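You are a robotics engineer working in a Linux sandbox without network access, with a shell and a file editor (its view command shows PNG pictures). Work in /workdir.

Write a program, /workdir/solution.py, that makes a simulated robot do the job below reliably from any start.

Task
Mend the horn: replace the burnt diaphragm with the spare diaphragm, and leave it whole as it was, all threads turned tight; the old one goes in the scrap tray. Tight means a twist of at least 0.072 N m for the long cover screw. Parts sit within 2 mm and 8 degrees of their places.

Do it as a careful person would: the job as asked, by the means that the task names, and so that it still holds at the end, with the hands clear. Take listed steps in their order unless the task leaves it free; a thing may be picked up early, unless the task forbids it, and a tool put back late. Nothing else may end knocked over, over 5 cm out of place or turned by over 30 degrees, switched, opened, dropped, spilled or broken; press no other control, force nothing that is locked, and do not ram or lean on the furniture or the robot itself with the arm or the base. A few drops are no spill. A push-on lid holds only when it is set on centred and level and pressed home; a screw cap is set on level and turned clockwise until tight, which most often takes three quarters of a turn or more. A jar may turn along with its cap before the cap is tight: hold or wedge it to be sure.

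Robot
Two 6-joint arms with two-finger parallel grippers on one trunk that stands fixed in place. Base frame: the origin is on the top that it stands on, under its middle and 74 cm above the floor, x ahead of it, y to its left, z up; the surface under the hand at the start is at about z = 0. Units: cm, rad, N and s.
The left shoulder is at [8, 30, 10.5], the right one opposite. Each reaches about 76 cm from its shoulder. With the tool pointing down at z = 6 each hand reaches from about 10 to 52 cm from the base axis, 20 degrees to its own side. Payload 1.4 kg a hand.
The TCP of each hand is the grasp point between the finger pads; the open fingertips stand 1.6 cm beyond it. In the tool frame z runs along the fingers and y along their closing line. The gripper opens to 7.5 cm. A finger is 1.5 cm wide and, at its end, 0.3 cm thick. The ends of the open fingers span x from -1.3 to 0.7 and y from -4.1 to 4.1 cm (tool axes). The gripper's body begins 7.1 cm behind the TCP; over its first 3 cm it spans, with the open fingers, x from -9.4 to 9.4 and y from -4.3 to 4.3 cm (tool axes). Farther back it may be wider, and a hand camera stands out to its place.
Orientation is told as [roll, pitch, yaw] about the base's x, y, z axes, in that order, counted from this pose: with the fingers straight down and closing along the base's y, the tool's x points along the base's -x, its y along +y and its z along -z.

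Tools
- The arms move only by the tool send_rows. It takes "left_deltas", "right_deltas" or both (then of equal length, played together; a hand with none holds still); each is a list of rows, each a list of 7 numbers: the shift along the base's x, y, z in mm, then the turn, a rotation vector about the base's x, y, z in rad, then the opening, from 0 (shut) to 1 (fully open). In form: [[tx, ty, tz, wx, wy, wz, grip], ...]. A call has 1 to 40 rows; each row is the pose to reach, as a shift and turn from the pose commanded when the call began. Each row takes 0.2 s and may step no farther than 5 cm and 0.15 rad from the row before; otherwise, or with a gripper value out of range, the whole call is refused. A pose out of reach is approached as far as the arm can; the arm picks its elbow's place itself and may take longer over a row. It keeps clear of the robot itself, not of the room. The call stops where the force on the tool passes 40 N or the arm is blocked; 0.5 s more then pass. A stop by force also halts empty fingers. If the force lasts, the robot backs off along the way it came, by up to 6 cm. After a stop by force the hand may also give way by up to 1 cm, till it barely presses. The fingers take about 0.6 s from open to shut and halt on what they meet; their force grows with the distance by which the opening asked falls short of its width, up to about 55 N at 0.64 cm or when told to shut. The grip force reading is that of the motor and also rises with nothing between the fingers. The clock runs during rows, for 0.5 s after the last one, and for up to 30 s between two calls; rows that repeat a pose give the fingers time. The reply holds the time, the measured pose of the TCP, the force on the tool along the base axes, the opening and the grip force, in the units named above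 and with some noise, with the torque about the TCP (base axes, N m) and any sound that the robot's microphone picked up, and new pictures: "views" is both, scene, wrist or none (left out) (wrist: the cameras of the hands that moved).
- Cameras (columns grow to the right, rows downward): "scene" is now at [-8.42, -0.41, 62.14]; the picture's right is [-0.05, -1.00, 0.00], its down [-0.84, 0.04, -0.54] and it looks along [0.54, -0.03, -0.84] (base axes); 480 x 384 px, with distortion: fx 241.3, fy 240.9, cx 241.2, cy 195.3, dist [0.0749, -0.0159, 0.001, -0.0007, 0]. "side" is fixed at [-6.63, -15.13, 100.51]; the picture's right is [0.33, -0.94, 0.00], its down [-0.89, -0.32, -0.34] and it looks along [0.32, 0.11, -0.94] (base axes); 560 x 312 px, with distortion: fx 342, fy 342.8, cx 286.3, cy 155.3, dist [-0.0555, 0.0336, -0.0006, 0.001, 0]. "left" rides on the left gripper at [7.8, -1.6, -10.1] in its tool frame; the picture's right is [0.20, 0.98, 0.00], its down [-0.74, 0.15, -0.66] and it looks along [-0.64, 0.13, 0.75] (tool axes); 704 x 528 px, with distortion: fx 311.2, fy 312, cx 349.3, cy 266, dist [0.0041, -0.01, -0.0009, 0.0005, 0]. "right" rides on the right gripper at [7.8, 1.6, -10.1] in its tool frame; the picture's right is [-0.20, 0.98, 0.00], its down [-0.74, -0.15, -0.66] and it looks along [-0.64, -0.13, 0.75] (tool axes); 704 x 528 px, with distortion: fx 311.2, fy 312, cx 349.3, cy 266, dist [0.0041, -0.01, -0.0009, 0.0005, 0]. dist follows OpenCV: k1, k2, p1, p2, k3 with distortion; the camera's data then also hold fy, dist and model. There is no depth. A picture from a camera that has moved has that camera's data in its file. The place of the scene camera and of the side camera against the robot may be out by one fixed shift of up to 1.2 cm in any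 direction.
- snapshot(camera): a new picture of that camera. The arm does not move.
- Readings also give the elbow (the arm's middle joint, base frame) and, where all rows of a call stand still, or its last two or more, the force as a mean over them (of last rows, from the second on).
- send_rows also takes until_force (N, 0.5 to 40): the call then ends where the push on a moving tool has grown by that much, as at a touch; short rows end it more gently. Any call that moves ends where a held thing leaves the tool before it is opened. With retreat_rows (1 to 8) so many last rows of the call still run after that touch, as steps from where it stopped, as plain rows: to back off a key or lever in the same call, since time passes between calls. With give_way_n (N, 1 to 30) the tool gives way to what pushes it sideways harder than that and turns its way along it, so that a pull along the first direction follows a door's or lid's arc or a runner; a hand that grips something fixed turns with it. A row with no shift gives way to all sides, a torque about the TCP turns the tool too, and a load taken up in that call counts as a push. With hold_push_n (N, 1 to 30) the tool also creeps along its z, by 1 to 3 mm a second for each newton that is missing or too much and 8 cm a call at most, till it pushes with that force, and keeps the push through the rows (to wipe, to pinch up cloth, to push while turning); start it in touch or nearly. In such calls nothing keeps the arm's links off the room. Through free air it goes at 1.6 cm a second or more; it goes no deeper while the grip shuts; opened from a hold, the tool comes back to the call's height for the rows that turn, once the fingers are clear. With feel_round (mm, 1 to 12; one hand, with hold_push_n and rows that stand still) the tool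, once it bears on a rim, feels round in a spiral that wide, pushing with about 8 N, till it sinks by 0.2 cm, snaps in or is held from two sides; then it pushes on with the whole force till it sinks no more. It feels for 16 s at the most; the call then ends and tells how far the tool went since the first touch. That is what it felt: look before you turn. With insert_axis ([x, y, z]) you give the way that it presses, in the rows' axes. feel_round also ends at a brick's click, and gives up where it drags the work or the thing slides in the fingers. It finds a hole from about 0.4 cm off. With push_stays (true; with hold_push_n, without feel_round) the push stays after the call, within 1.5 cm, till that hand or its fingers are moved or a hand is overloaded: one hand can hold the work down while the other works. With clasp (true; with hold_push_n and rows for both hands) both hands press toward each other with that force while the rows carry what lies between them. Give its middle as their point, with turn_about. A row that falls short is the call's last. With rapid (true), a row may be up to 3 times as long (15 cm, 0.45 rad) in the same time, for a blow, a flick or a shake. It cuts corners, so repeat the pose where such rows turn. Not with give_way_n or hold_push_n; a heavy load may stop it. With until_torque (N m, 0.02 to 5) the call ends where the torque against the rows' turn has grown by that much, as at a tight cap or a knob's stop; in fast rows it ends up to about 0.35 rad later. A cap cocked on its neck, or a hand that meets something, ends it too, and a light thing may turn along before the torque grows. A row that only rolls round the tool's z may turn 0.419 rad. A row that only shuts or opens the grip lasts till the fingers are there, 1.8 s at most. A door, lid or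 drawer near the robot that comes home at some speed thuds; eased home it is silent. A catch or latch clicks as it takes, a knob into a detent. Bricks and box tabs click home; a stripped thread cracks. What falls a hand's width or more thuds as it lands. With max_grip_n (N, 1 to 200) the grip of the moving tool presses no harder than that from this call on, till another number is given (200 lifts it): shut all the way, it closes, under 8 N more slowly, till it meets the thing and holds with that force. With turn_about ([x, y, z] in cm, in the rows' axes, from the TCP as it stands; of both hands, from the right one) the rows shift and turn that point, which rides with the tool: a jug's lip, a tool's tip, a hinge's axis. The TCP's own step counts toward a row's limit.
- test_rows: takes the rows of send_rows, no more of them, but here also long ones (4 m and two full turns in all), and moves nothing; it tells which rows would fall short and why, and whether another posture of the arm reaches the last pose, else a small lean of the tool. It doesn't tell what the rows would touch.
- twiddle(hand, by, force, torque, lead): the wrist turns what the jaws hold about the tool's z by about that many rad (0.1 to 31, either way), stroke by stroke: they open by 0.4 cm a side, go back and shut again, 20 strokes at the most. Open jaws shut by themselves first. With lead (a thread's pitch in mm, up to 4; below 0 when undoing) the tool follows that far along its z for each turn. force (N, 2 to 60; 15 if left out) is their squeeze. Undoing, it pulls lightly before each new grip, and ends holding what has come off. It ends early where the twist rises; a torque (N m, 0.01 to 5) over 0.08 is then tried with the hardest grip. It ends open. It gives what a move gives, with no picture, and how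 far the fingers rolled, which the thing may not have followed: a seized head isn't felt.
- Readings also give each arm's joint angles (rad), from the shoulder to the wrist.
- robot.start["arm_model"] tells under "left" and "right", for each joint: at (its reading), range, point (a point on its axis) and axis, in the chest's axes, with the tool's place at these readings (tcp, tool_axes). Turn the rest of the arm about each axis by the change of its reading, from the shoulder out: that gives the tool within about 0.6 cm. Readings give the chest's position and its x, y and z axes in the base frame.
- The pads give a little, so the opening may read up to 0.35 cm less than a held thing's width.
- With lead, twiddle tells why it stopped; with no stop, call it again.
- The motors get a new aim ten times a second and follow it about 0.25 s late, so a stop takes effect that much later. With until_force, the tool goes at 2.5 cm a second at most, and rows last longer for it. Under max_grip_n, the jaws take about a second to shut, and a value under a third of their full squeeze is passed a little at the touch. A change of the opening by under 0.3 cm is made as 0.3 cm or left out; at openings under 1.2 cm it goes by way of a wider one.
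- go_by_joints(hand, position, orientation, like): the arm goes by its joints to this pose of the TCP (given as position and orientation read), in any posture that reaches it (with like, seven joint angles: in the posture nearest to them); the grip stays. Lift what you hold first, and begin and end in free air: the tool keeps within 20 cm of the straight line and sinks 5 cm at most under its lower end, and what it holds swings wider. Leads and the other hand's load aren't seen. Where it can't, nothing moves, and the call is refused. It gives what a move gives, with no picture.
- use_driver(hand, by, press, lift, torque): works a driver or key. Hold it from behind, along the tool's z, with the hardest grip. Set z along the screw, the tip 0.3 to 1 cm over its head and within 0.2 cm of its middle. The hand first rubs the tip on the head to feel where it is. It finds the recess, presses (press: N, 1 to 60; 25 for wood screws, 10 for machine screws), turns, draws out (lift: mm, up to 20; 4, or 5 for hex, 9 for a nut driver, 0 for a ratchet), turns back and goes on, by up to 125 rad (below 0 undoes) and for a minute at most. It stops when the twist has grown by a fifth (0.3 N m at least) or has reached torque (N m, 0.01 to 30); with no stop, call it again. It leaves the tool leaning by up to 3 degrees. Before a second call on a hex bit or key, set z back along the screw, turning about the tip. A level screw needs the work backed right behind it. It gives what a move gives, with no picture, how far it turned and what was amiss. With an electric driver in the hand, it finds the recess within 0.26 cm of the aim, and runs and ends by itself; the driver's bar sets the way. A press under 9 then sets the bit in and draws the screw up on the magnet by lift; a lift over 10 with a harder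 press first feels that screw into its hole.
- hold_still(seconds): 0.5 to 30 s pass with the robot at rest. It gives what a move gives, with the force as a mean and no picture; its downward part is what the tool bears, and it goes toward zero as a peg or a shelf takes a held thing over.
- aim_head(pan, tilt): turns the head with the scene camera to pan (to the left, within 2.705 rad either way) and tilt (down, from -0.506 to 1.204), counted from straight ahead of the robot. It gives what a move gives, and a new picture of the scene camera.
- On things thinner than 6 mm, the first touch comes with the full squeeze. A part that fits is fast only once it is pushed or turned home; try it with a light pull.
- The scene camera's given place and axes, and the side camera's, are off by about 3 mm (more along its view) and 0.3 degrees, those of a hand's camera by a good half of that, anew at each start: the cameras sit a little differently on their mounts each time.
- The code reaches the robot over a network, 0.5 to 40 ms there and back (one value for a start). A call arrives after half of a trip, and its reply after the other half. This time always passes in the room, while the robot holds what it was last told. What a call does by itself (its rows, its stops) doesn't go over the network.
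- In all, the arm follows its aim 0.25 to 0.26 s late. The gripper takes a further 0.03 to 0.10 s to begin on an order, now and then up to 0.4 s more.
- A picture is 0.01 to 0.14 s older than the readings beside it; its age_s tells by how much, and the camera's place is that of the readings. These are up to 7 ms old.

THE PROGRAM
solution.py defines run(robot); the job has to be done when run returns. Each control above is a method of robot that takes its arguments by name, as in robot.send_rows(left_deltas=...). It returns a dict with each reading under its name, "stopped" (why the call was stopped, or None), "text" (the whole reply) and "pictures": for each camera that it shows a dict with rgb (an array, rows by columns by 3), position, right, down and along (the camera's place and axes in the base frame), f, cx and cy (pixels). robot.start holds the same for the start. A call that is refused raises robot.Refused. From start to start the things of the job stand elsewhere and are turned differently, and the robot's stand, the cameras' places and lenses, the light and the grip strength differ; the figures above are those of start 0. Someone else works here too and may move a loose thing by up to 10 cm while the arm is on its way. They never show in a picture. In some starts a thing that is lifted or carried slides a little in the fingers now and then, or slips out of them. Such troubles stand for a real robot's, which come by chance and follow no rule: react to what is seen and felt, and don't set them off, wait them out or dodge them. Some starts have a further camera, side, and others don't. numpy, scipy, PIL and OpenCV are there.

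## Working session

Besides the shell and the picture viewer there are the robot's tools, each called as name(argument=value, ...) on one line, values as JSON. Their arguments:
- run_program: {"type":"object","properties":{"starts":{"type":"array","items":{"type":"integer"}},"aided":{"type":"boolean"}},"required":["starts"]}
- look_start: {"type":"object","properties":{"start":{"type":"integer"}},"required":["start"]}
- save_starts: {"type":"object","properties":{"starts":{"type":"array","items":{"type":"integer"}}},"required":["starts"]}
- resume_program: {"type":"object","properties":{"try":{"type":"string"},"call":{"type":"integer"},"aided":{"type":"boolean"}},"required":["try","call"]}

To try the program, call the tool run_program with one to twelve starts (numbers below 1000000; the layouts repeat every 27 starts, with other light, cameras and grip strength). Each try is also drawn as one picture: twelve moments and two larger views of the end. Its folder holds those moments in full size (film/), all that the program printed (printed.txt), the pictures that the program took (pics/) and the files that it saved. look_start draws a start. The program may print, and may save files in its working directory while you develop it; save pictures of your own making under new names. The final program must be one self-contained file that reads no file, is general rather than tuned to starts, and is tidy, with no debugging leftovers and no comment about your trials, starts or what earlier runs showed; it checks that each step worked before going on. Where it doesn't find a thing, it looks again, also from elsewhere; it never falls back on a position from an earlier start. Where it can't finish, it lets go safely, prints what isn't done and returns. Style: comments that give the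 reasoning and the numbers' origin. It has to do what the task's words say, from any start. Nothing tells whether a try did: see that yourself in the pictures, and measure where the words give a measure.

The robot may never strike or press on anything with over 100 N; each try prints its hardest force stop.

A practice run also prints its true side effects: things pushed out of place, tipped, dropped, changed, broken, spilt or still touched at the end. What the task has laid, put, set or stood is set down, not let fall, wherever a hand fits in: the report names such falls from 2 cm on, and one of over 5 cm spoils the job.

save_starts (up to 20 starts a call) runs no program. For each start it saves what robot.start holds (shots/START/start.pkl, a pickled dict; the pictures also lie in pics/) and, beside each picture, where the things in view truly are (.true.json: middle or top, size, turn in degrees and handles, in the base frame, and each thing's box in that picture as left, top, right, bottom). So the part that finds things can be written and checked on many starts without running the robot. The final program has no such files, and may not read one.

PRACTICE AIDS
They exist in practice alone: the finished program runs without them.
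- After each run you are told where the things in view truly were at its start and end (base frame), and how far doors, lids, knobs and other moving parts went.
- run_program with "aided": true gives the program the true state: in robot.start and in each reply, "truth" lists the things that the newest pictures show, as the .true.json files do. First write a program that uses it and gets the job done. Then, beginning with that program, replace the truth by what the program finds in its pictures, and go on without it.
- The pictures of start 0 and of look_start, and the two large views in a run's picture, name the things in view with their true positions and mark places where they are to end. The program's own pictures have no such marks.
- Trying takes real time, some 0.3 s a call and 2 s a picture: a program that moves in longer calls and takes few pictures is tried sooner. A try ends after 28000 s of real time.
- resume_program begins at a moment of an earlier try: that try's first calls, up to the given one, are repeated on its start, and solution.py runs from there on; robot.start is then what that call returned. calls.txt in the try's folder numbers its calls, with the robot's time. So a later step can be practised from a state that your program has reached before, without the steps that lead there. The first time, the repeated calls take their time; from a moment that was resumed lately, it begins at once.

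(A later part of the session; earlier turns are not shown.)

run_program(starts=[369,370,371,372,373,374,375,376,377,378,379,380])

```text
start 369: the program ran to its end; ended at 805 s after 556 calls; force stops 0; side effects: none; picture: runs/098_start369/film.png
truly, at the start (base frame, cm): spare diaphragm middle [16.3, -18.8, 1.6], turned -102.0 degrees; blue driver cover middle [33.2, -5.0, 9.8], turned -90.0 degrees; scrap top [33.8, 23.0, 0.4], turned -90.0 degrees; scrap tray middle [33.8, 23.0, 1.5], turned -90.0 degrees; way bar (green end pushed in: it drives in; red: o middle [39.7, -37.6, 10.8], slid to -0.5 (shut -0.5, open 0.5); electric cross screwdriver middle [39.5, -38.0, 15.9], turned -22.0 degrees; electric cross screwdriver shaft middle [39.4, -38.1, 5.5], turned to 0.1 degrees (shut 0.0, open 360.0); speaker horn middle [32.8, -5.0, 4.2], turned -90.0 degrees; tool block middle [43.3, -39.7, 3.5], turned -22.0 degrees; cross screwdriver middle [47.2, -41.2, 10.1], turned -22.0 degrees; spirit bottle middle [18.3, -33.0, 4.1], turned -91.0 degrees; pink packing pad middle [14.8, -15.7, 0.4], turned -113.0 degrees; screw block middle [21.8, 11.0, 1.3], turned -90.0 degrees; leaflet middle [57.8, 2.1, 13.3], turned -82.0 degrees
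truly, at the end (base frame, cm): spare diaphragm middle [32.8, -5.0, 8.6], turned -90.0 degrees; blue driver cover middle [33.2, -5.0, 9.8], turned -90.0 degrees; long cover screw middle [36.9, -5.0, 9.0], turned 110.0 degrees; long cover screw middle [30.7, -1.5, 9.0], turned 126.0 degrees; burnt diaphragm middle [33.9, 23.4, 1.2], turned -49.0 degrees; scrap top [33.8, 23.0, 0.4], turned -90.0 degrees; electric cross screwdriver middle [39.5, -38.4, 15.9], turned -22.0 degrees; way bar (green end pushed in: it drives in; red: o middle [39.3, -38.7, 10.8], slid to 0.5 (shut -0.5, open 0.5); spirit bottle middle [18.3, -33.0, 4.1], turned -91.0 degrees; scrap tray middle [33.8, 23.0, 1.5], turned -90.0 degrees; electric cross screwdriver shaft middle [39.4, -38.1, 5.5], turned to 7629.7 degrees (shut 0.0, open 360.0); cross screwdriver middle [47.2, -41.2, 10.1], turned -22.0 degrees; screw block middle [21.8, 11.0, 1.3], turned -90.0 degrees; pink packing pad middle [14.8, -15.7, 0.4], turned -113.0 degrees; tool block middle [43.3, -39.7, 3.5], turned -22.0 degrees; speaker horn middle [32.8, -5.0, 4.2], turned -90.0 degrees
truly, parts that move: way bar (green end pushed in: it drives in; red: o slides from -5 (shut) to 5 (open) mm: -5 at the start, -5 to 5 on the way, 5 at the end; electric cross screwdriver shaft turns from 0 (shut) to 360 (open) degrees: 0.1 at the start, 0.1 to 13495.8 on the way, 7629.7 at the end

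start 370: the program ran to its end; ended at 810 s after 561 calls; force stops 0; side effects: none; picture: runs/098_start370/film.png
truly, at the start (base frame, cm): spare diaphragm middle [17.8, -15.3, 0.8], turned 49.0 degrees; blue driver cover middle [38.2, -10.0, 9.8], turned -90.0 degrees; scrap top [38.8, 18.0, 0.4], turned -90.0 degrees; scrap tray middle [38.8, 18.0, 1.5], turned -90.0 degrees; pink packing pad middle [28.3, -28.0, 0.4], turned -90.0 degrees; way bar (green end pushed in: it drives in; red: o middle [39.3, -46.9, 10.8], slid to -0.5 (shut -0.5, open 0.5); cross screwdriver middle [47.5, -45.6, 10.1], turned 13.0 degrees; electric cross screwdriver middle [39.5, -47.3, 15.9], turned 13.0 degrees; electric cross screwdriver shaft middle [39.4, -47.4, 5.5], turned to 0.1 degrees (shut 0.0, open 360.0); tool block middle [43.5, -46.5, 3.5], turned 13.0 degrees; spirit bottle middle [23.3, -38.0, 4.1], turned -91.0 degrees; speaker horn middle [37.8, -10.0, 4.2], turned -90.0 degrees; screw block middle [26.8, 6.0, 1.3], turned -90.0 degrees; leaflet middle [60.5, -3.6, 13.3], turned -83.0 degrees
truly, at the end (base frame, cm): spare diaphragm middle [37.7, -10.0, 8.6], turned -90.0 degrees; blue driver cover middle [38.1, -10.1, 9.8], turned -91.0 degrees; long cover screw middle [41.8, -10.0, 9.0], turned 27.0 degrees; long cover screw middle [35.7, -6.5, 9.0], turned 175.0 degrees; burnt diaphragm middle [39.2, 17.9, 1.2], turned -58.0 degrees; scrap top [38.9, 18.0, 0.4], turned -90.0 degrees; spirit bottle middle [23.3, -38.0, 4.1], turned -91.0 degrees; electric cross screwdriver middle [39.6, -47.6, 15.9], turned 14.0 degrees; pink packing pad middle [28.3, -28.0, 0.4], turned -90.0 degrees; way bar (green end pushed in: it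 drives in; red: o middle [39.6, -48.0, 10.8], slid to 0.5 (shut -0.5, open 0.5); scrap tray middle [38.9, 18.0, 1.5], turned -90.0 degrees; cross screwdriver middle [47.5, -45.6, 10.1], turned 13.0 degrees; electric cross screwdriver shaft middle [39.4, -47.5, 5.5], turned to 7422.1 degrees (shut 0.0, open 360.0); speaker horn middle [37.7, -10.0, 4.2], turned -90.0 degrees; screw block middle [26.8, 6.0, 1.3], turned -90.0 degrees; tool block middle [43.5, -46.5, 3.5], turned 13.0 degrees
truly, parts that move: way bar (green end pushed in: it drives in; red: o slides from -5 (shut) to 5 (open) mm: -5 at the start, -5 to 5 on the way, 5 at the end; electric cross screwdriver shaft turns from 0 (shut) to 360 (open) degrees: 0.1 at the start, 0.1 to 13318.1 on the way, 7422.1 at the end

start 371: the program ran to its end; ended at 850 s after 534 calls; force stops 0; side effects: none; picture: runs/098_start371/film.png
truly, at the start (base frame, cm): spare diaphragm middle [28.4, -26.1, 1.6], turned -121.0 degrees; blue driver cover middle [28.2, -10.0, 9.8], turned -90.0 degrees; scrap top [28.8, 18.0, 0.4], turned -90.0 degrees; way bar (green end pushed in: it drives in; red: o middle [32.8, -41.6, 10.8], slid to -0.5 (shut -0.5, open 0.5); electric cross screwdriver middle [32.6, -42.0, 15.9], turned -29.0 degrees; pink packing pad middle [29.7, -28.4, 0.4], turned -117.0 degrees; electric cross screwdriver shaft middle [32.5, -42.0, 5.5], turned to 0.1 degrees (shut 0.0, open 360.0); cross screwdriver middle [39.8, -46.2, 10.1], turned -29.0 degrees; tool block middle [36.2, -44.1, 3.5], turned -29.0 degrees; scrap tray middle [28.8, 18.0, 1.5], turned -90.0 degrees; speaker horn middle [27.8, -10.0, 4.2], turned -90.0 degrees; leaflet middle [52.2, -7.2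, 13.3], turned -81.0 degrees; screw block middle [16.8, 6.0, 1.3], turned -90.0 degrees
truly, at the end (base frame, cm): spare diaphragm middle [27.6, -10.1, 8.6], turned -93.0 degrees; blue driver cover middle [28.1, -10.1, 9.8], turned -91.0 degrees; long cover screw middle [31.7, -10.2, 9.0], turned 63.0 degrees; long cover screw middle [25.6, -6.5, 9.0], turned 98.0 degrees; burnt diaphragm middle [29.0, 17.9, 1.2], turned -57.0 degrees; scrap top [29.0, 17.9, 0.4], turned -90.0 degrees; electric cross screwdriver middle [32.7, -42.4, 15.9], turned -29.0 degrees; way bar (green end pushed in: it drives in; red: o middle [32.3, -42.7, 10.8], slid to 0.5 (shut -0.5, open 0.5); electric cross screwdriver shaft middle [32.5, -42.1, 5.5], turned to 9021.7 degrees (shut 0.0, open 360.0); pink packing pad middle [29.7, -28.4, 0.4], turned -117.0 degrees; cross screwdriver middle [39.8, -46.2, 10.1], turned -29.0 degrees; spirit bottle middle [13.3, -38.0, 4.1], turned -91.0 degrees; tool block middle [36.2, -44.1, 3.5], turned -29.0 degrees; scrap tray middle [29.0, 17.9, 1.5], turned -90.0 degrees; speaker horn middle [27.6, -10.1, 4.2], turned -92.0 degrees; screw block middle [16.8, 6.0, 1.3], turned -90.0 degrees
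truly, parts that move: way bar (green end pushed in: it drives in; red: o slides from -5 (shut) to 5 (open) mm: -5 at the start, -5 to 5 on the way, 5 at the end; electric cross screwdriver shaft turns from 0 (shut) to 360 (open) degrees: 0.1 at the start, 0.1 to 14941.2 on the way, 9021.7 at the end

start 372: the program ran to its end; ended at 769 s after 504 calls; force stops 0; side effects: none; picture: runs/098_start372/film.png
truly, at the start (base frame, cm): spare diaphragm middle [19.5, -12.7, 0.8], turned -147.0 degrees; blue driver cover middle [38.2, -10.0, 9.8], turned -90.0 degrees; long cover screw middle [41.9, -10.0, 9.0], turned -90.0 degrees; long cover screw middle [35.8, -13.6, 9.0], turned -90.0 degrees; scrap top [38.8, 18.0, 0.4], turned -90.0 degrees; way bar (green end pushed in: it drives in; red: o middle [41.7, -33.0, 10.8], slid to -0.5 (shut -0.5, open 0.5); electric cross screwdriver middle [41.6, -33.4, 15.9], turned -20.0 degrees; electric cross screwdriver shaft middle [41.5, -33.5, 5.5], turned to 0.1 degrees (shut 0.0, open 360.0); speaker horn middle [37.8, -10.0, 4.2], turned -90.0 degrees; scrap tray middle [38.8, 18.0, 1.5], turned -90.0 degrees; tool block middle [45.4, -34.9, 3.5], turned -20.0 degrees; pink packing pad middle [28.3, -28.0, 0.4], turned -90.0 degrees; cross screwdriver middle [49.3, -36.3, 10.1], turned -20.0 degrees; spirit bottle middle [23.3, -38.0, 4.1], turned -91.0 degrees; screw block middle [26.8, 6.0, 1.3], turned -90.0 degrees; leaflet middle [68.2, -10.0, 13.3], turned -90.0 degrees
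truly, at the end (base frame, cm): spare diaphragm middle [37.8, -10.0, 8.6], turned -89.0 degrees; blue driver cover middle [38.3, -10.0, 9.8], turned -90.0 degrees; long cover screw middle [41.9, -10.0, 9.0], turned -14.0 degrees; long cover screw middle [35.7, -6.5, 9.0], turned 26.0 degrees; long cover screw middle [35.7, -13.6, 9.0], turned -177.0 degrees; burnt diaphragm middle [39.3, 17.9, 1.2], turned -55.0 degrees; scrap top [38.8, 18.0, 0.4], turned -90.0 degrees; electric cross screwdriver middle [41.6, -33.8, 15.9], turned -20.0 degrees; way bar (green end pushed in: it drives in; red: o middle [41.3, -34.1, 10.8], slid to 0.5 (shut -0.5, open 0.5); spirit bottle middle [23.3, -38.0, 4.1], turned -91.0 degrees; pink packing pad middle [28.3, -28.0, 0.4], turned -90.0 degrees; electric cross screwdriver shaft middle [41.4, -33.6, 5.5], turned to 7901.5 degrees (shut 0.0, open 360.0); cross screwdriver middle [49.3, -36.3, 10.1], turned -20.0 degrees; scrap tray middle [38.8, 18.0, 1.5], turned -90.0 degrees; tool block middle [45.4, -35.0, 3.5], turned -20.0 degrees; speaker horn middle [37.8, -10.0, 4.2], turned -90.0 degrees
truly, parts that move: way bar (green end pushed in: it drives in; red: o slides from -5 (shut) to 5 (open) mm: -5 at the start, -5 to 5 on the way, 5 at the end; electric cross screwdriver shaft turns from 0 (shut) to 360 (open) degrees: 0.1 at the start, 0.1 to 13817.1 on the way, 7901.5 at the end

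start 373: the program ran to its end; ended at 822 s after 523 calls; force stops 0; side effects: none; picture: runs/098_start373/film.png
truly, at the start (base frame, cm): spare diaphragm middle [41.1, -32.0, 0.8], turned 137.0 degrees; blue driver cover middle [38.2, -10.0, 9.8], turned -90.0 degrees; scrap top [38.8, 18.0, 0.4], turned -90.0 degrees; way bar (green end pushed in: it drives in; red: o middle [36.9, -42.8, 10.8], slid to -0.5 (shut -0.5, open 0.5); electric cross screwdriver middle [36.8, -43.2, 15.9], turned -21.0 degrees; electric cross screwdriver shaft middle [36.7, -43.3, 5.5], turned to 0.1 degrees (shut 0.0, open 360.0); scrap tray middle [38.8, 18.0, 1.5], turned -90.0 degrees; pink packing pad middle [28.3, -28.0, 0.4], turned -90.0 degrees; cross screwdriver middle [44.5, -46.3, 10.1], turned -21.0 degrees; tool block middle [40.6, -44.8, 3.5], turned -21.0 degrees; spirit bottle middle [23.3, -38.0, 4.1], turned -91.0 degrees; speaker horn middle [37.8, -10.0, 4.2], turned -90.0 degrees; screw block middle [26.8, 6.0, 1.3], turned -90.0 degrees; leaflet middle [61.5, -4.3, 13.3], turned -95.0 degrees
truly, at the end (base frame, cm): spare diaphragm middle [37.7, -10.1, 8.6], turned -90.0 degrees; blue driver cover middle [38.2, -10.1, 9.8], turned -90.0 degrees; long cover screw middle [41.8, -10.1, 9.0], turned -177.0 degrees; long cover screw middle [35.7, -6.5, 9.0], turned -146.0 degrees; long cover screw middle [35.7, -13.6, 9.0], turned -134.0 degrees; burnt diaphragm middle [39.0, 17.9, 1.2], turned -56.0 degrees; scrap top [38.8, 18.0, 0.4], turned -90.0 degrees; electric cross screwdriver middle [36.7, -43.6, 15.9], turned -20.0 degrees; way bar (green end pushed in: it drives in; red: o middle [36.5, -43.9, 10.8], slid to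 0.5 (shut -0.5, open 0.5); spirit bottle middle [23.3, -38.0, 4.1], turned -91.0 degrees; pink packing pad middle [28.3, -28.0, 0.4], turned -90.0 degrees; electric cross screwdriver shaft middle [36.7, -43.3, 5.5], turned to 7279.0 degrees (shut 0.0, open 360.0); cross screwdriver middle [44.5, -46.3, 10.1], turned -21.0 degrees; scrap tray middle [38.8, 18.0, 1.5], turned -90.0 degrees; tool block middle [40.6, -44.8, 3.5], turned -21.0 degrees; speaker horn middle [37.7, -10.0, 4.2], turned -90.0 degrees
truly, parts that move: way bar (green end pushed in: it drives in; red: o slides from -5 (shut) to 5 (open) mm: -5 at the start, -5 to 5 on the way, 5 at the end; electric cross screwdriver shaft turns from 0 (shut) to 360 (open) degrees: 0.1 at the start, 0.1 to 13142.5 on the way, 7279 at the end

start 374: the program ran to its end; ended at 833 s after 536 calls; force stops 0; side effects: none; picture: runs/098_start374/film.png
truly, at the start (base frame, cm): spare diaphragm middle [13.4, -6.5, 1.4], turned 23.0 degrees; blue driver cover middle [33.2, -5.0, 9.8], turned -90.0 degrees; scrap top [33.8, 23.0, 0.4], turned -90.0 degrees; way bar (green end pushed in: it drives in; red: o middle [33.9, -39.3, 10.8], slid to -0.5 (shut -0.5, open 0.5); electric cross screwdriver middle [33.8, -39.7, 15.9], turned -20.0 degrees; cross screwdriver middle [41.5, -42.7, 10.1], turned -20.0 degrees; electric cross screwdriver shaft middle [33.7, -39.8, 5.5], turned to 0.1 degrees (shut 0.0, open 360.0); scrap tray middle [33.8, 23.0, 1.5], turned -90.0 degrees; tool block middle [37.6, -41.2, 3.5], turned -20.0 degrees; spirit bottle middle [18.3, -33.0, 4.1], turned -91.0 degrees; speaker horn middle [32.8, -5.0, 4.2], turned -90.0 degrees; leaflet middle [58.1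, 8.6, 13.3], turned -91.0 degrees; screw block middle [21.8, 11.0, 1.3], turned -90.0 degrees; pink packing pad middle [17.9, -9.0, 0.4], turned -65.0 degrees
truly, at the end (base frame, cm): spare diaphragm middle [32.7, -5.0, 8.6], turned -90.0 degrees; blue driver cover middle [33.2, -5.0, 9.8], turned -90.0 degrees; long cover screw middle [30.7, -1.5, 9.0], turned -134.0 degrees; long cover screw middle [30.7, -8.6, 9.0], turned -177.0 degrees; burnt diaphragm middle [34.0, 22.9, 1.2], turned -50.0 degrees; scrap top [33.8, 23.0, 0.4], turned -90.0 degrees; electric cross screwdriver middle [33.8, -40.1, 15.9], turned -20.0 degrees; way bar (green end pushed in: it drives in; red: o middle [33.5, -40.4, 10.8], slid to 0.5 (shut -0.5, open 0.5); spirit bottle middle [18.3, -33.0, 4.1], turned -91.0 degrees; electric cross screwdriver shaft middle [33.6, -39.8, 5.5], turned to 7641.6 degrees (shut 0.0, open 360.0); cross screwdriver middle [41.5, -42.7, 10.1], turned -20.0 degrees; scrap tray middle [33.8, 23.0, 1.5], turned -90.0 degrees; tool block middle [37.6, -41.2, 3.5], turned -20.0 degrees; screw block middle [21.8, 11.0, 1.3], turned -90.0 degrees; pink packing pad middle [17.9, -9.0, 0.4], turned -65.0 degrees; speaker horn middle [32.7, -5.0, 4.2], turned -90.0 degrees
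truly, parts that move: way bar (green end pushed in: it drives in; red: o slides from -5 (shut) to 5 (open) mm: -5 at the start, -5 to 5 on the way, 5 at the end; electric cross screwdriver shaft turns from 0 (shut) to 360 (open) degrees: 0.1 at the start, 0.1 to 13536 on the way, 7641.6 at the end

start 375: the program ran to its end; ended at 869 s after 564 calls; force stops 0; side effects: none; picture: runs/098_start375/film.png
truly, at the start (base frame, cm): spare diaphragm middle [19.6, -21.6, 0.8], turned -9.0 degrees; blue driver cover middle [33.2, -15.0, 9.8], turned -90.0 degrees; scrap top [33.8, 13.0, 0.4], turned -90.0 degrees; speaker horn middle [32.8, -15.0, 4.2], turned -90.0 degrees; way bar (green end pushed in: it drives in; red: o middle [31.9, -47.4, 10.8], slid to -0.5 (shut -0.5, open 0.5); cross screwdriver middle [40.0, -49.3, 10.1], turned -9.0 degrees; pink packing pad middle [23.3, -33.0, 0.4], turned -90.0 degrees; scrap tray middle [33.8, 13.0, 1.5], turned -90.0 degrees; electric cross screwdriver middle [31.9, -47.9, 15.9], turned -9.0 degrees; tool block middle [36.0, -48.7, 3.5], turned -9.0 degrees; leaflet middle [55.4, -14.4, 13.3], turned -97.0 degrees; spirit bottle middle [18.3, -43.0, 4.1], turned -91.0 degrees; screw block middle [21.8, 1.0, 1.3], turned -90.0 degrees
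truly, at the end (base frame, cm): spare diaphragm middle [32.7, -15.1, 8.6], turned -95.0 degrees; blue driver cover middle [33.2, -15.1, 9.8], turned -94.0 degrees; long cover screw middle [36.8, -15.4, 9.0], turned 174.0 degrees; long cover screw middle [31.0, -11.4, 9.0], turned 179.0 degrees; burnt diaphragm middle [33.9, 12.9, 1.2], turned -61.0 degrees; scrap top [33.8, 13.0, 0.4], turned -90.0 degrees; electric cross screwdriver middle [32.0, -48.4, 15.9], turned -9.0 degrees; way bar (green end pushed in: it drives in; red: o middle [31.9, -48.7, 10.8], slid to 0.5 (shut -0.5, open 0.5); pink packing pad middle [23.3, -33.0, 0.4], turned -90.0 degrees; spirit bottle middle [18.3, -43.0, 4.1], turned -91.0 degrees; cross screwdriver middle [40.0, -49.3, 10.1], turned -9.0 degrees; speaker horn middle [32.7, -15.1, 4.2], turned -95.0 degrees; electric cross screwdriver shaft middle [31.8, -48.0, 5.5], turned to 8392.3 degrees (shut 0.0, open 360.0); scrap tray middle [33.8, 13.0, 1.5], turned -90.0 degrees; tool block middle [36.0, -48.7, 3.5], turned -9.0 degrees; screw block middle [21.8, 1.0, 1.3], turned -90.0 degrees
truly, parts that move: way bar (green end pushed in: it drives in; red: o slides from -5 (shut) to 5 (open) mm: -5 at the start, -5 to 5 on the way, 5 at the end; electric cross screwdriver shaft turns from 0 (shut) to 360 (open) degrees: 0.1 at the start, 0.1 to 14306 on the way, 8392.3 at the end
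the ring slipped out of the left hand; looking for it

start 376: the program ran to its end; ended at 994 s after 655 calls; force stops 0; side effects: none; picture: runs/098_start376/film.png
truly, at the start (base frame, cm): spare diaphragm middle [24.2, -13.8, 0.8], turned 41.0 degrees; blue driver cover middle [38.2, -10.0, 9.8], turned -90.0 degrees; scrap top [38.8, 18.0, 0.4], turned -90.0 degrees; scrap tray middle [38.8, 18.0, 1.5], turned -90.0 degrees; pink packing pad middle [28.3, -28.0, 0.4], turned -90.0 degrees; cross screwdriver middle [45.1, -44.9, 10.1], turned 24.0 degrees; way bar (green end pushed in: it drives in; red: o middle [37.2, -47.7, 10.8], slid to -0.5 (shut -0.5, open 0.5); tool block middle [41.3, -46.5, 3.5], turned 24.0 degrees; electric cross screwdriver middle [37.4, -48.1, 15.9], turned 24.0 degrees; electric cross screwdriver shaft middle [37.4, -48.2, 5.5], turned to 0.1 degrees (shut 0.0, open 360.0); spirit bottle middle [23.3, -38.0, 4.1], turned -91.0 degrees; speaker horn middle [37.8, -10.0, 4.2], turned -90.0 degrees; leaflet middle [64.0, -19.6, 13.3], turned -92.0 degrees; screw block middle [26.8, 6.0, 1.3], turned -90.0 degrees
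truly, at the end (base frame, cm): spare diaphragm middle [37.7, -10.0, 8.6], turned -90.0 degrees; blue driver cover middle [38.2, -10.0, 9.8], turned -91.0 degrees; long cover screw middle [41.8, -10.1, 9.0], turned 164.0 degrees; long cover screw middle [35.7, -6.5, 9.0], turned 47.0 degrees; long cover screw middle [35.6, -13.6, 9.0], turned 85.0 degrees; burnt diaphragm middle [39.1, 18.3, 1.2], turned -57.0 degrees; scrap top [38.8, 18.0, 0.4], turned -90.0 degrees; electric cross screwdriver middle [37.2, -48.2, 15.9], turned 23.0 degrees; spirit bottle middle [23.3, -38.0, 4.1], turned -91.0 degrees; pink packing pad middle [28.3, -28.0, 0.4], turned -90.0 degrees; way bar (green end pushed in: it drives in; red: o middle [37.5, -48.7, 10.9], slid to 0.5 (shut -0.5, open 0.5); cross screwdriver middle [45.1, -44.9, 10.1], turned 24.0 degrees; electric cross screwdriver shaft middle [37.4, -48.2, 5.5], turned to 8191.4 degrees (shut 0.0, open 360.0); scrap tray middle [38.8, 18.0, 1.5], turned -90.0 degrees; tool block middle [41.3, -46.5, 3.5], turned 24.0 degrees; speaker horn middle [37.7, -10.0, 4.2], turned -91.0 degrees
truly, parts that move: way bar (green end pushed in: it drives in; red: o slides from -5 (shut) to 5 (open) mm: -5 at the start, -5 to 5 on the way, 5 at the end; electric cross screwdriver shaft turns from 0 (shut) to 360 (open) degrees: 0.1 at the start, 0.1 to 14082.6 on the way, 8191.4 at the end

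start 377: the program ran to its end; ended at 802 s after 558 calls; force stops 0; side effects: none; picture: runs/098_start377/film.png
truly, at the start (base frame, cm): spare diaphragm middle [19.4, -14.2, 0.8], turned -134.0 degrees; blue driver cover middle [33.2, -5.0, 9.8], turned -90.0 degrees; scrap top [33.8, 23.0, 0.4], turned -90.0 degrees; cross screwdriver middle [41.0, -39.8, 10.1], turned 2.0 degrees; way bar (green end pushed in: it drives in; red: o middle [32.6, -39.5, 10.8], slid to -0.5 (shut -0.5, open 0.5); scrap tray middle [33.8, 23.0, 1.5], turned -90.0 degrees; electric cross screwdriver middle [32.7, -40.0, 15.9], turned 2.0 degrees; tool block middle [36.8, -40.0, 3.5], turned 2.0 degrees; pink packing pad middle [23.3, -23.0, 0.4], turned -90.0 degrees; spirit bottle middle [18.3, -33.0, 4.1], turned -91.0 degrees; speaker horn middle [32.8, -5.0, 4.2], turned -90.0 degrees; screw block middle [21.8, 11.0, 1.3], turned -90.0 degrees; leaflet middle [57.7, -7.3, 13.3], turned -74.0 degrees
truly, at the end (base frame, cm): spare diaphragm middle [32.7, -5.1, 8.6], turned -90.0 degrees; blue driver cover middle [33.1, -5.1, 9.8], turned -91.0 degrees; long cover screw middle [36.7, -5.1, 9.0], turned 23.0 degrees; long cover screw middle [30.7, -1.5, 9.0], turned 110.0 degrees; burnt diaphragm middle [33.9, 23.2, 1.2], turned -51.0 degrees; scrap top [33.8, 23.0, 0.4], turned -90.0 degrees; electric cross screwdriver middle [33.0, -40.4, 15.9], turned 3.0 degrees; way bar (green end pushed in: it drives in; red: o middle [32.9, -40.8, 10.8], slid to 0.5 (shut -0.5, open 0.5); spirit bottle middle [18.3, -33.0, 4.1], turned -91.0 degrees; cross screwdriver middle [41.3, -39.9, 10.1], turned 2.0 degrees; electric cross screwdriver shaft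 middle [32.8, -40.2, 5.5], turned to 8118.3 degrees (shut 0.0, open 360.0); pink packing pad middle [23.3, -23.0, 0.4], turned -90.0 degrees; tool block middle [37.0, -40.0, 3.5], turned 2.0 degrees; scrap tray middle [33.8, 23.0, 1.5], turned -90.0 degrees; screw block middle [21.8, 11.0, 1.3], turned -90.0 degrees; speaker horn middle [32.7, -5.1, 4.2], turned -91.0 degrees
truly, parts that move: way bar (green end pushed in: it drives in; red: o slides from -5 (shut) to 5 (open) mm: -5 at the start, -5 to 5 on the way, 5 at the end; electric cross screwdriver shaft turns from 0 (shut) to 360 (open) degrees: 0.1 at the start, 0.1 to 14049.2 on the way, 8118.3 at the end

start 378: the program ran to its end; ended at 816 s after 514 calls; force stops 0; side effects: none; picture: runs/098_start378/film.png
truly, at the start (base frame, cm): spare diaphragm middle [18.2, -11.6, 0.8], turned 173.0 degrees; blue driver cover middle [38.2, -10.0, 9.8], turned -90.0 degrees; scrap top [38.8, 18.0, 0.4], turned -90.0 degrees; way bar (green end pushed in: it drives in; red: o middle [43.6, -42.7, 10.8], slid to -0.5 (shut -0.5, open 0.5); electric cross screwdriver middle [43.6, -43.1, 15.9], turned -13.0 degrees; electric cross screwdriver shaft middle [43.5, -43.2, 5.5], turned to 0.1 degrees (shut 0.0, open 360.0); scrap tray middle [38.8, 18.0, 1.5], turned -90.0 degrees; pink packing pad middle [28.3, -28.0, 0.4], turned -90.0 degrees; tool block middle [47.6, -44.2, 3.5], turned -13.0 degrees; cross screwdriver middle [51.6, -45.1, 10.1], turned -13.0 degrees; spirit bottle middle [23.3, -38.0, 4.1], turned -91.0 degrees; speaker horn middle [37.8, -10.0, 4.2], turned -90.0 degrees; leaflet middle [58.5, -14.1, 13.3], turned -89.0 degrees; screw block middle [26.8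, 6.0, 1.3], turned -90.0 degrees
truly, at the end (base frame, cm): spare diaphragm middle [37.8, -10.0, 8.6], turned -90.0 degrees; blue driver cover middle [38.2, -10.1, 9.8], turned -89.0 degrees; long cover screw middle [41.8, -10.0, 9.0], turned -80.0 degrees; long cover screw middle [35.7, -6.5, 9.0], turned 145.0 degrees; long cover screw middle [35.7, -13.6, 9.0], turned 101.0 degrees; burnt diaphragm middle [38.8, 18.3, 1.2], turned -57.0 degrees; scrap top [38.8, 18.0, 0.4], turned -90.0 degrees; spirit bottle middle [23.3, -38.0, 4.1], turned -91.0 degrees; electric cross screwdriver middle [43.6, -43.5, 15.9], turned -13.0 degrees; pink packing pad middle [28.3, -28.0, 0.4], turned -90.0 degrees; way bar (green end pushed in: it drives in; red: o middle [43.4, -43.9, 10.8], slid to 0.5 (shut -0.5, open 0.5); electric cross screwdriver shaft middle [43.5, -43.3, 5.5], turned to 8648.1 degrees (shut 0.0, open 360.0); scrap tray middle [38.8, 18.0, 1.5], turned -90.0 degrees; speaker horn middle [37.7, -10.0, 4.2], turned -90.0 degrees; cross screwdriver middle [51.6, -45.1, 10.1], turned -13.0 degrees; screw block middle [26.8, 6.0, 1.3], turned -90.0 degrees
truly, parts that move: way bar (green end pushed in: it drives in; red: o slides from -5 (shut) to 5 (open) mm: -5 at the start, -5 to 5 on the way, 5 at the end; electric cross screwdriver shaft turns from 0 (shut) to 360 (open) degrees: 0.1 at the start, 0.1 to 14536.1 on the way, 8648.1 at the end
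the ring slipped out of the left hand; looking for it

start 379: the program ran to its end; ended at 592 s after 354 calls; force stops 0; side effects: none; picture: runs/098_start379/film.png
truly, at the start (base frame, cm): spare diaphragm middle [18.3, -1.4, 0.8], turned -55.0 degrees; blue driver cover middle [33.2, -5.0, 9.8], turned -90.0 degrees; scrap top [33.8, 23.0, 0.4], turned -90.0 degrees; way bar (green end pushed in: it drives in; red: o middle [36.8, -36.1, 10.8], slid to -0.5 (shut -0.5, open 0.5); electric cross screwdriver middle [36.5, -36.3, 15.9], turned -67.0 degrees; electric cross screwdriver shaft middle [36.1, -36.3, 5.5], turned to 0.1 degrees (shut 0.0, open 360.0); tool block middle [39.5, -38.9, 3.5], turned -37.0 degrees; scrap tray middle [33.8, 23.0, 1.5], turned -90.0 degrees; pink packing pad middle [23.3, -23.0, 0.4], turned -90.0 degrees; spirit bottle middle [18.3, -33.0, 4.1], turned -91.0 degrees; screw block middle [21.8, 11.0, 1.3], turned -90.0 degrees; speaker horn middle [32.8, -5.0, 4.2], turned -90.0 degrees; leaflet middle [55.0, -6.4, 13.3], turned -89.0 degrees
truly, at the end (base frame, cm): spare diaphragm middle [17.6, -9.2, 1.7], turned -110.0 degrees; blue driver cover middle [37.2, 10.2, 2.0], turned -71.0 degrees; long cover screw middle [40.7, 11.4, 1.7], turned -166.0 degrees; long cover screw middle [36.0, 6.0, 1.7], turned -42.0 degrees; burnt diaphragm middle [33.8, 23.0, 1.2], turned -52.0 degrees; scrap top [33.8, 23.0, 0.4], turned -90.0 degrees; electric cross screwdriver middle [36.3, -36.4, 15.9], turned -67.0 degrees; way bar (green end pushed in: it drives in; red: o middle [36.7, -36.2, 10.8], slid to -0.5 (shut -0.5, open 0.5); spirit bottle middle [18.3, -33.0, 4.1], turned -91.0 degrees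; electric cross screwdriver shaft middle [36.1, -36.3, 5.5], turned to 14150.9 degrees (shut 0.0, open 360.0); cross screwdriver middle [42.8, -41.5, 10.1], turned -37.0 degrees; pink packing pad middle [23.3, -23.0, 0.4], turned -90.0 degrees; tool block middle [39.5, -38.9, 3.5], turned -37.0 degrees; scrap tray middle [33.8, 23.0, 1.5], turned -90.0 degrees; speaker horn middle [32.8, -5.0, 4.2], turned -90.0 degrees; screw block middle [21.8, 11.0, 1.3], turned -90.0 degrees
truly, parts that move: way bar (green end pushed in: it drives in; red: o slides from -5 (shut) to 5 (open) mm: -5 at the start, -5 to -5 on the way, -5 at the end; electric cross screwdriver shaft turns from 0 (shut) to 360 (open) degrees: 0.1 at the start, 0.1 to 14150.9 on the way, 14150.9 at the end
Stopped: the spare diaphragm could not be lined up with the horn. Not done: put in the spare diaphragm; put in the ring; put on the cover; set the driver to drive in; tighten the cover screws; put the driver back; set the horn straight; take the hands away

start 380: the program ran to its end; ended at 830 s after 526 calls; force stops 0; side effects: none; picture: runs/098_start380/film.png
truly, at the start (base frame, cm): spare diaphragm middle [28.2, -25.3, 1.4], turned 131.0 degrees; blue driver cover middle [38.2, -10.0, 9.8], turned -90.0 degrees; scrap top [38.8, 18.0, 0.4], turned -90.0 degrees; pink packing pad middle [32.9, -26.0, 0.4], turned -109.0 degrees; way bar (green end pushed in: it drives in; red: o middle [41.6, -44.1, 10.8], slid to -0.5 (shut -0.5, open 0.5); scrap tray middle [38.8, 18.0, 1.5], turned -90.0 degrees; electric cross screwdriver middle [41.5, -44.6, 15.9], turned -13.0 degrees; electric cross screwdriver shaft middle [41.4, -44.6, 5.5], turned to 0.1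 degrees (shut 0.0, open 360.0); tool block middle [45.5, -45.6, 3.5], turned -13.0 degrees; cross screwdriver middle [49.5, -46.6, 10.1], turned -13.0 degrees; spirit bottle middle [23.3, -38.0, 4.1], turned -91.0 degrees; speaker horn middle [37.8, -10.0, 4.2], turned -90.0 degrees; leaflet middle [60.9, -10.5, 13.3], turned -90.0 degrees; screw block middle [26.8, 6.0, 1.3], turned -90.0 degrees
truly, at the end (base frame, cm): spare diaphragm middle [37.7, -10.0, 8.6], turned -90.0 degrees; blue driver cover middle [38.2, -10.1, 9.8], turned -91.0 degrees; long cover screw middle [41.8, -10.1, 9.0], turned 92.0 degrees; long cover screw middle [35.7, -6.5, 9.0], turned 96.0 degrees; long cover screw middle [35.6, -13.6, 9.0], turned -45.0 degrees; burnt diaphragm middle [39.3, 18.0, 1.2], turned -58.0 degrees; scrap top [38.9, 17.9, 0.4], turned -90.0 degrees; spirit bottle middle [23.3, -38.0, 4.1], turned -91.0 degrees; electric cross screwdriver middle [41.6, -45.0, 15.9], turned -13.0 degrees; way bar (green end pushed in: it drives in; red: o middle [41.5, -45.4, 10.8], slid to 0.5 (shut -0.5, open 0.5); pink packing pad middle [32.9, -26.0, 0.4], turned -110.0 degrees; electric cross screwdriver shaft middle [41.7, -44.8, 5.5], turned to 8295.8 degrees (shut 0.0, open 360.0); scrap tray middle [38.9, 17.9, 1.5], turned -90.0 degrees; speaker horn middle [37.7, -10.1, 4.2], turned -91.0 degrees; cross screwdriver middle [49.8, -46.7, 10.1], turned -13.0 degrees; screw block middle [26.8, 6.0, 1.3], turned -90.0 degrees
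truly, parts that move: way bar (green end pushed in: it drives in; red: o slides from -5 (shut) to 5 (open) mm: -5 at the start, -5 to 5 on the way, 5 at the end; electric cross screwdriver shaft turns from 0 (shut) to 360 (open) degrees: 0.1 at the start, 0.1 to 14214.2 on the way, 8295.8 at the end
```

```bash
cd /workdir && ls -t dev | head -40; ls runs/098_start379; ls runs/098_start379/pics | wc -l; ls runs/098_start379/pics | grep png | tail -50 | tr '\n' ' '; sed -n 255,330p runs/098_start379/calls.txt | cut -c1-140
```

```text
harness.py
__pycache__
exp_undo.py
t135.py
t121.py
t134.py
t133.pkl
t133.py
t132.py
t131.py
t130.pkl
t130.py
endcrop2.py
endcrop.py
stub_095.py
tickets
t120.py
t111.py
t119.py
t118.py
t117.py
t116.py
t115.py
t114.py
t113.py
t112.py
t110.py
exp_slip.py
t103.py
t100.py
t102.py
t101.py
hov.py
l3.py
exp_loop3.py
heads.py
askew.py
uv.py
exp_loop2.py
drift.py
calls.txt
film
film.png
pics
printed.txt
solution.py
184
176_left.png 185_left.png 189_left.png 192_left.png 202_left.png 207_left.png 209_left.png 211_left.png 220_left.png 221_left.png 223_left.png 234_left.png 237_left.png 241_left.png 243_left.png 245_left.png 254_left.png 256_left.png 258_left.png 269_left.png 272_left.png 276_left.png 278_left.png 280_left.png 290_left.png 293_left.png 302_left.png 305_left.png 309_left.png 311_left.png 313_left.png 322_left.png 325_left.png 327_left.png 329_left.png 332_left.png 337_left.png 339_left.png 342_left.png 344_left.png 347_left.png 352_left.png 354_left.png 356_left.png 358_left.png 361_left.png 366_left.png 378_right.png 379_right.png 381_right.png 255 423.6 s send_rows
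256 426.0 s send_rows
257 427.1 s send_rows
258 428.0 s send_rows
259 428.9 s send_rows
260 430.1 s send_rows
261 431.2 s send_rows
262 433.5 s send_rows
263 434.4 s send_rows
264 435.1 s send_rows
265 437.0 s send_rows
266 440.5 s send_rows
267 441.2 s send_rows
268 444.7 s send_rows
269 445.8 s send_rows
270 446.5 s send_rows
271 449.4 s send_rows
272 450.1 s send_rows
273 452.8 s send_rows
274 453.5 s send_rows
275 455.1 s send_rows
276 456.1 s send_rows
277 457.3 s send_rows
278 458.4 s send_rows
279 459.5 s send_rows
280 461.6 s send_rows
281 462.6 s send_rows
282 463.5 s send_rows
283 464.2 s send_rows
284 470.6 s send_rows
285 471.4 s send_rows
286 474.0 s send_rows
287 474.7 s send_rows
288 477.4 s send_rows
289 478.1 s send_rows
290 479.7 s send_rows
291 480.6 s send_rows
292 481.3 s send_rows
293 484.8 s send_rows
294 485.9 s send_rows
295 486.8 s send_rows
296 489.2 s send_rows
297 489.9 s send_rows
298 492.4 s send_rows
299 493.1 s send_rows
300 495.8 s send_rows
301 496.5 s send_rows
302 499.2 s send_rows
303 499.9 s send_rows
304 501.5 s send_rows
305 502.4 s send_rows
306 503.2 s send_rows
307 506.5 s send_rows
308 507.4 s send_rows
309 508.3 s send_rows
310 510.7 s send_rows
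311 511.4 s send_rows
312 514.0 s send_rows
313 514.7 s send_rows
314 517.4 s send_rows
315 518.1 s send_rows
316 520.7 s send_rows
317 521.4 s send_rows
318 523.0 s send_rows
319 523.7 s send_rows
320 527.1 s send_rows
321 528.0 s send_rows
322 528.9 s send_rows
323 531.3 s send_rows
324 532.0 s send_rows
325 537.0 s send_rows
326 539.3 s send_rows
327 540.4 s send_rows
328 541.5 s send_rows
329 544.6 s send_rows
330 545.6 s send_rows
```

```bash
cd /workdir && cat dev/mk.sh; cat dev/harness.py | cut -c1-220
```

```text
# usage: mk.sh [args of main]
cat > /workdir/solution.py <<EE
import sys; sys.path.insert(0,'/workdir/dev')
import harness
def run(robot):
    harness.main(robot,$1)
EE
from lib import *
import functools,traceback
TN={'horn':('speaker horn',0),'cover':('blue driver cover',0),'ring':('ring',0),'burnt diaphragm':('burnt diaphragm',0),'spare diaphragm':('spare diaphragm',0),
    'driver':('electric cross screwdriver shaft',0),'tool block':('tool block',0),'scrap tray':('scrap tray',0),'pad':('pink',0),'screw block':('screw block',0),'bottle':('spirit',0)}
class Rec:
    def __init__(s,r,n=0): s.r=r; s.start=r.start; s.Refused=r.Refused; s.last=dict(r.start); s.n=n; s.pic={}
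    def __getattr__(s,k):
        if k.startswith('__') or k=='r': raise AttributeError(k)
        f=getattr(s.r,k)
        def g(**kw):
            o=f(**kw); s.last={**s.last,**o}; s.n+=1
            for c,p in (o.get('pictures') or {}).items(): s.pic=dict(n=s.n,k=s.pic.get('k',-1)+1,cam=c,meta={k:v for k,v in p.items() if k!='rgb'})
            if o.get('stopped'): print('   !! STOPPED',s.n,k,o['stopped'])
            for l in o['text'].split('\n'):
                if k not in('test_rows','snapshot') and l.strip() and not l.startswith(('left_','right_','left joints','right joints','chest','head','t:','picture')): print('   ##',s.n,l[:250])
            return o
        return g
def true_of(L,name):
    for t in L.get('truth') or []:
        if TN[name][0] in t['name'] and not(name=='ring' and 'ring' not in t['name'].split()): return t
def err(job,t):
    x=true_of(job.robot.last,t.name)
    if not x or not t.found: return ''
    P=t.pose
    if t.name=='driver': return 'ERR %s mm tilt %s'%(((P[:3,3]-x['pivot'])*10).round(1),((P[:2,2]-x['axis'][:2])*57).round(1))
    mid={'horn':(0,0,4.15),'cover':(.44,0,2),'ring':(0,0,.45),'tool block':(0,0,3.5),'scrap tray':(0,0,1.5),'pad':(0,0,.4),'screw block':(0,0,1.3),'bottle':(0,0,4.1)}.get(t.name,(0,0,.8))
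    return 'ERR %s mm yaw %.0f tilt %s'%(((apply(P,mid)-x['centre'])*10).round(1),np.degrees(wrap(yaw_of(P)-np.radians(x['yaw']+(0 if t.name=='tool block' else 90)))),x.get('tilt'))
_Fit=Fit; LAST=[]
import lib
class SpyFit(_Fit):
    def __init__(s,view,solids,guess,doubt,others=(),start=None):
        _Fit.__init__(s,view,solids,guess,doubt,others,start); s.args=(guess,doubt); LAST.append(s)
lib.Fit=SpyFit
DEPTH=[0]
def short(x):
    if isinstance(x,Arm): return x.side
    if isinstance(x,Thing): return x.name
    if isinstance(x,np.ndarray): return str((x[:3,3] if x.shape==(4,4) else x).round(2))
    if isinstance(x,(float,np.floating)): return '%.2f'%x
    if isinstance(x,Grip): return '%s h%.2f t%.2f'%(x.arm.side,heading_of(x.pose),np.arctan2(x.pose[:2,2]@[np.cos(heading_of(x.pose)),np.sin(heading_of(x.pose))],-x.pose[2,2]))
    if isinstance(x,list) and len(x)>4: return '[%d]'%len(x)
    if isinstance(x,(list,tuple)): return '('+','.join(short(y) for y in x)+')'
    if isinstance(x,View): return 'view'
    return str(x)[:40]
def traced(cls,name,result=False):
    f=getattr(cls,name)
    @functools.wraps(f)
    def g(s,*a,**k):
        tag=(s.side+'.' if isinstance(s,Arm) else '')+name+'('+', '.join(short(x) for x in a)+')'
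        if not result: print(' '*DEPTH[0]+'>',tag,'#%d t%.0f'%(s.robot.n,s.robot.last['t']),flush=True)
        DEPTH[0]+=1; n0=s.robot.n
        try: r=f(s,*a,**k)
        finally: DEPTH[0]-=1
        if result:
            x=''
            if isinstance(s,Arm): x='at %s w %.2f F %s calls %d'%(s.pose[:3,3],s.width,s.reply[s.side+'_ft_force'],s.robot.n-n0)
            if name=='on_screw': x=s.tip_from(a[0])
            if name=='sits': x=(gap(s.seat_of(a[0]),a[0].pose)*[10,10,10,57,57,57]).round(1)
            if name=='cover_comes_free': x=(gap(s.seat_of(s.cover),s.cover.pose)*[10,10,10,57,57,57]).round(1)
            if name=='search' and r: x='%s yaw %.0f %s'%(a[1].pose[:3,3],np.degrees(yaw_of(a[1].pose)),err(s,a[1]))
            print(' '*DEPTH[0]+'=',tag,short(r),x)
        elif r is not None and name not in('overview',): print(' '*DEPTH[0]+'<',name,short(r))
        return r
    setattr(cls,name,g)
for n in ('overview','hunt','inspect','pick','set_down','seat','recover','park_part','scrap','install','aim_driver','sink_tip','run_driver','line_up','drive','stand_back'):
    if n!='stand_back': traced(Job,n)
for n in ('search','waiting_place','drives_in','on_screw','cover_comes_free','sits','in_horn','screw_play'): traced(Job,n,True)
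for n in ('settle','dip','grip'): traced(Arm,n,True)
_fit=Job.fit
def fit(job,view,arm,thing,*a,**k):
    cam=inv(arm.pose@arm.mount); poses={t.name:cam@t.pose for t in job.known()}
    if k.get('again'): print(' '*DEPTH[0]+'TURN again')
    LAST.clear(); r=_fit(job,view,arm,thing,*a,**k)
    if not LAST: return r
    F=LAST[0]; guess,doubt=F.args; wide=0; n=job.robot.pic['n']
    for j,W in enumerate(LAST[1:]):
        if W.sound() and W.count>1.2*F.count+3: F=W; wide=2 if W.prior[5,5]-doubt[5,5]>.009 else 1
    print(' '*DEPTH[0]+('.' if r else 'X')+' wM'[wide],n,arm.side[0],thing.name,'%.2f/%d'%(F.share,F.count),'step',(gap(guess,F.pose)*[10,10,10,57,57,57]).round(1),'sd',(np.sqrt(np.diag(doubt))*[10,10,10,57,57,57]).round
    os.makedirs('fits',exist_ok=True); tag='fits/%03d_%s%s'%(n,thing.name.split()[0],'b' if a else '')
    cv2.imwrite(tag+'.jpg',draw(view,F,sc=2,pad=40))
    pickle.dump(dict(pic=job.robot.pic,hidden=np.packbits(view.hidden),guess=guess,doubt=doubt,poses=poses,name=thing.name,ok=r,cam=inv(cam),fit=F.pose,truth=job.robot.last.get('truth'),width=arm.width,mount=arm.mount),o
    LAST.clear(); return r
Job.fit=fit
_st=Job.see_turn
def see_turn(job,arm,thing,*a):
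    P=thing.pose; r=_st(job,arm,thing,*a); g=gap(P,thing.pose)
    if abs(g[5])>.05: print('[turn] %s %s'%(thing.name,(g*[10,10,10,57,57,57]).round(0)),err(job,thing))
    return r
Job.see_turn=see_turn
_press=Job.press
def press(job,*F):
    _press(job,*F); L=job.robot.last
    print(' '*DEPTH[0]+'p',F,'tip',min((job.tip_from(k) for k in range(3)),key=lambda v:abs(v[:2]).sum()),'F',L['right_ft_force'],L['right_ft_torque'])
Job.press=press
_send=Arm.send
def send(a,aims,**o):
    q0,a0,s0=a.q.copy(),a.aim.copy(),a.slack[0]
    try: return _send(a,aims,**o)
    finally:
        with open('sends.jsonl','a') as f: f.write(json.dumps(dict(n=a.robot.n,side=a.side,q0=q0.tolist(),a0=a0.tolist(),aims=np.array(aims).tolist(),q=a.q.tolist(),slack=a.slack[0],err=a.errors.tolist(),trim=a.trim.toli
Arm.send=send
_rel=Arm.release
def release(a,w):
    print('[release] call',a.robot.n,file=open('release.txt','a')); _rel(a,w)
Arm.release=release
def save(job,name):
    r=job.robot; job.robot=None; keep=[a.reply for a in job.arms]
    for a in job.arms: a.robot=None; a.reply={k:v for k,v in a.reply.items() if k!='pictures'}
    pickle.dump((job,r.n),open(name,'wb')); job.robot=r
    for a,k in zip(job.arms,keep): a.robot=r; a.reply=k
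def load(robot,path):
    job,n=pickle.load(open(path,'rb')); job.robot=Rec(robot,n)
    for a in job.arms: a.robot=job.robot
    for k,v in (('fallen',{}),('knocked',False),('higher',0),('swung',np.eye(4)),('failed',[]),('blocked',[]),('left_end',job.horn.pose[1,3]+61.5)):
        if not hasattr(job,k): setattr(job,k,v)
    for t in job.things.values():
        t.solids=MODELS[t.name]
        if not hasattr(t,'last_seen'): t.last_seen=t.pose if t.found else None
    job.left.other,job.right.other=job.right,job.left
    return job
def main(robot,*a,**k):
    out=sys.stdout
    with open('log.txt','w',buffering=1) as f, contextlib.redirect_stdout(f): job=main_(robot,*a,**k)
    L=open('log.txt').read().split('\n'); c=collections.Counter(l.strip()[:2] for l in L)
    for l in L:
        if l.startswith(('FAILED','=== DONE','[')) or 'slipped' in l: print(l[:200])
    print('X',c['X '],'M',c['.M'],'pick False',sum('< pick False' in l for l in L),'seat False',sum('< seat False' in l for l in L),'sink',sum('> sink_tip' in l for l in L),'run_driver',sum('> run_driver' in l for l in L
def main_(robot,state=None,first=0,last=99):
    job=load(robot,state) if state else Job(Rec(robot)); t0=time.time()
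    steps=job.steps()
    for k,(name,step) in enumerate(steps):
        if k<first: continue
        save(job,'s%d.pkl'%k); print('=== STEP',k,name,'call',job.robot.n,'t',job.robot.last['t'],'real %.0f'%(time.time()-t0),flush=True)
        if k==1: print('[end] %.1f'%(job.left_end-job.horn.pose[1,3]-62))
        if k>last: return job
        try: step()
        except Exception as e:
            print('FAILED',name,repr(e)); print(''.join(traceback.format_tb(e.__traceback__)[-6:]) if not isinstance(e,GiveUp) else [f.name for f in traceback.extract_tb(e.__traceback__) if f.name!='g']); return job
    print('=== DONE call',job.robot.n,'t',job.robot.last['t'],'real %.0f'%(time.time()-t0))
    return job
def load_fit(path):
    d=pickle.load(open(path,'rb')); run=os.path.dirname(os.path.dirname(path)); p=d['pic']
    k=p['k'] if 'k' in p else sorted({int(os.path.basename(x)[:3]) for x in glob.glob(run+'/fits/*.pkl')}).index(p['n'])
    f=sorted((x for x in glob.glob(run+'/pics/*.png') if not os.path.basename(x).startswith('000')),key=lambda x:int(os.path.basename(x).split('_')[0]))[k]
    v=View({**p['meta'],'rgb':cv2.imread(f)[:,:,::-1]}); v.hidden=np.unpackbits(d['hidden']).reshape(v.hidden.shape)>0; v.pose=d['cam']; d['others']=[(MODELS[n],T) for n,T in d['poses'].items() if n!=d['name']]
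    return v,d
```

```bash
cd /workdir && cat > dev/mont.py <<'EOF'
import sys,cv2,numpy as np,glob
out,run=sys.argv[1:3]; ims=[]
for n in sys.argv[3:]:
    f=glob.glob('/workdir/runs/%s/pics/%03d_*.png'%(run,int(n)))[0]; im=cv2.resize(cv2.imread(f),(528,396))
    cv2.putText(im,n,(5,22),0,.8,(0,255,255),2); ims.append(im)
while len(ims)%3: ims.append(0*ims[0])
cv2.imwrite(out,np.vstack([np.hstack(ims[i:i+3]) for i in range(0,len(ims),3)]))
EOF
python dev/mont.py v/a.png 098_start379 305 313 322 325 327 329 332 337 339
```

```text
(no output)
```

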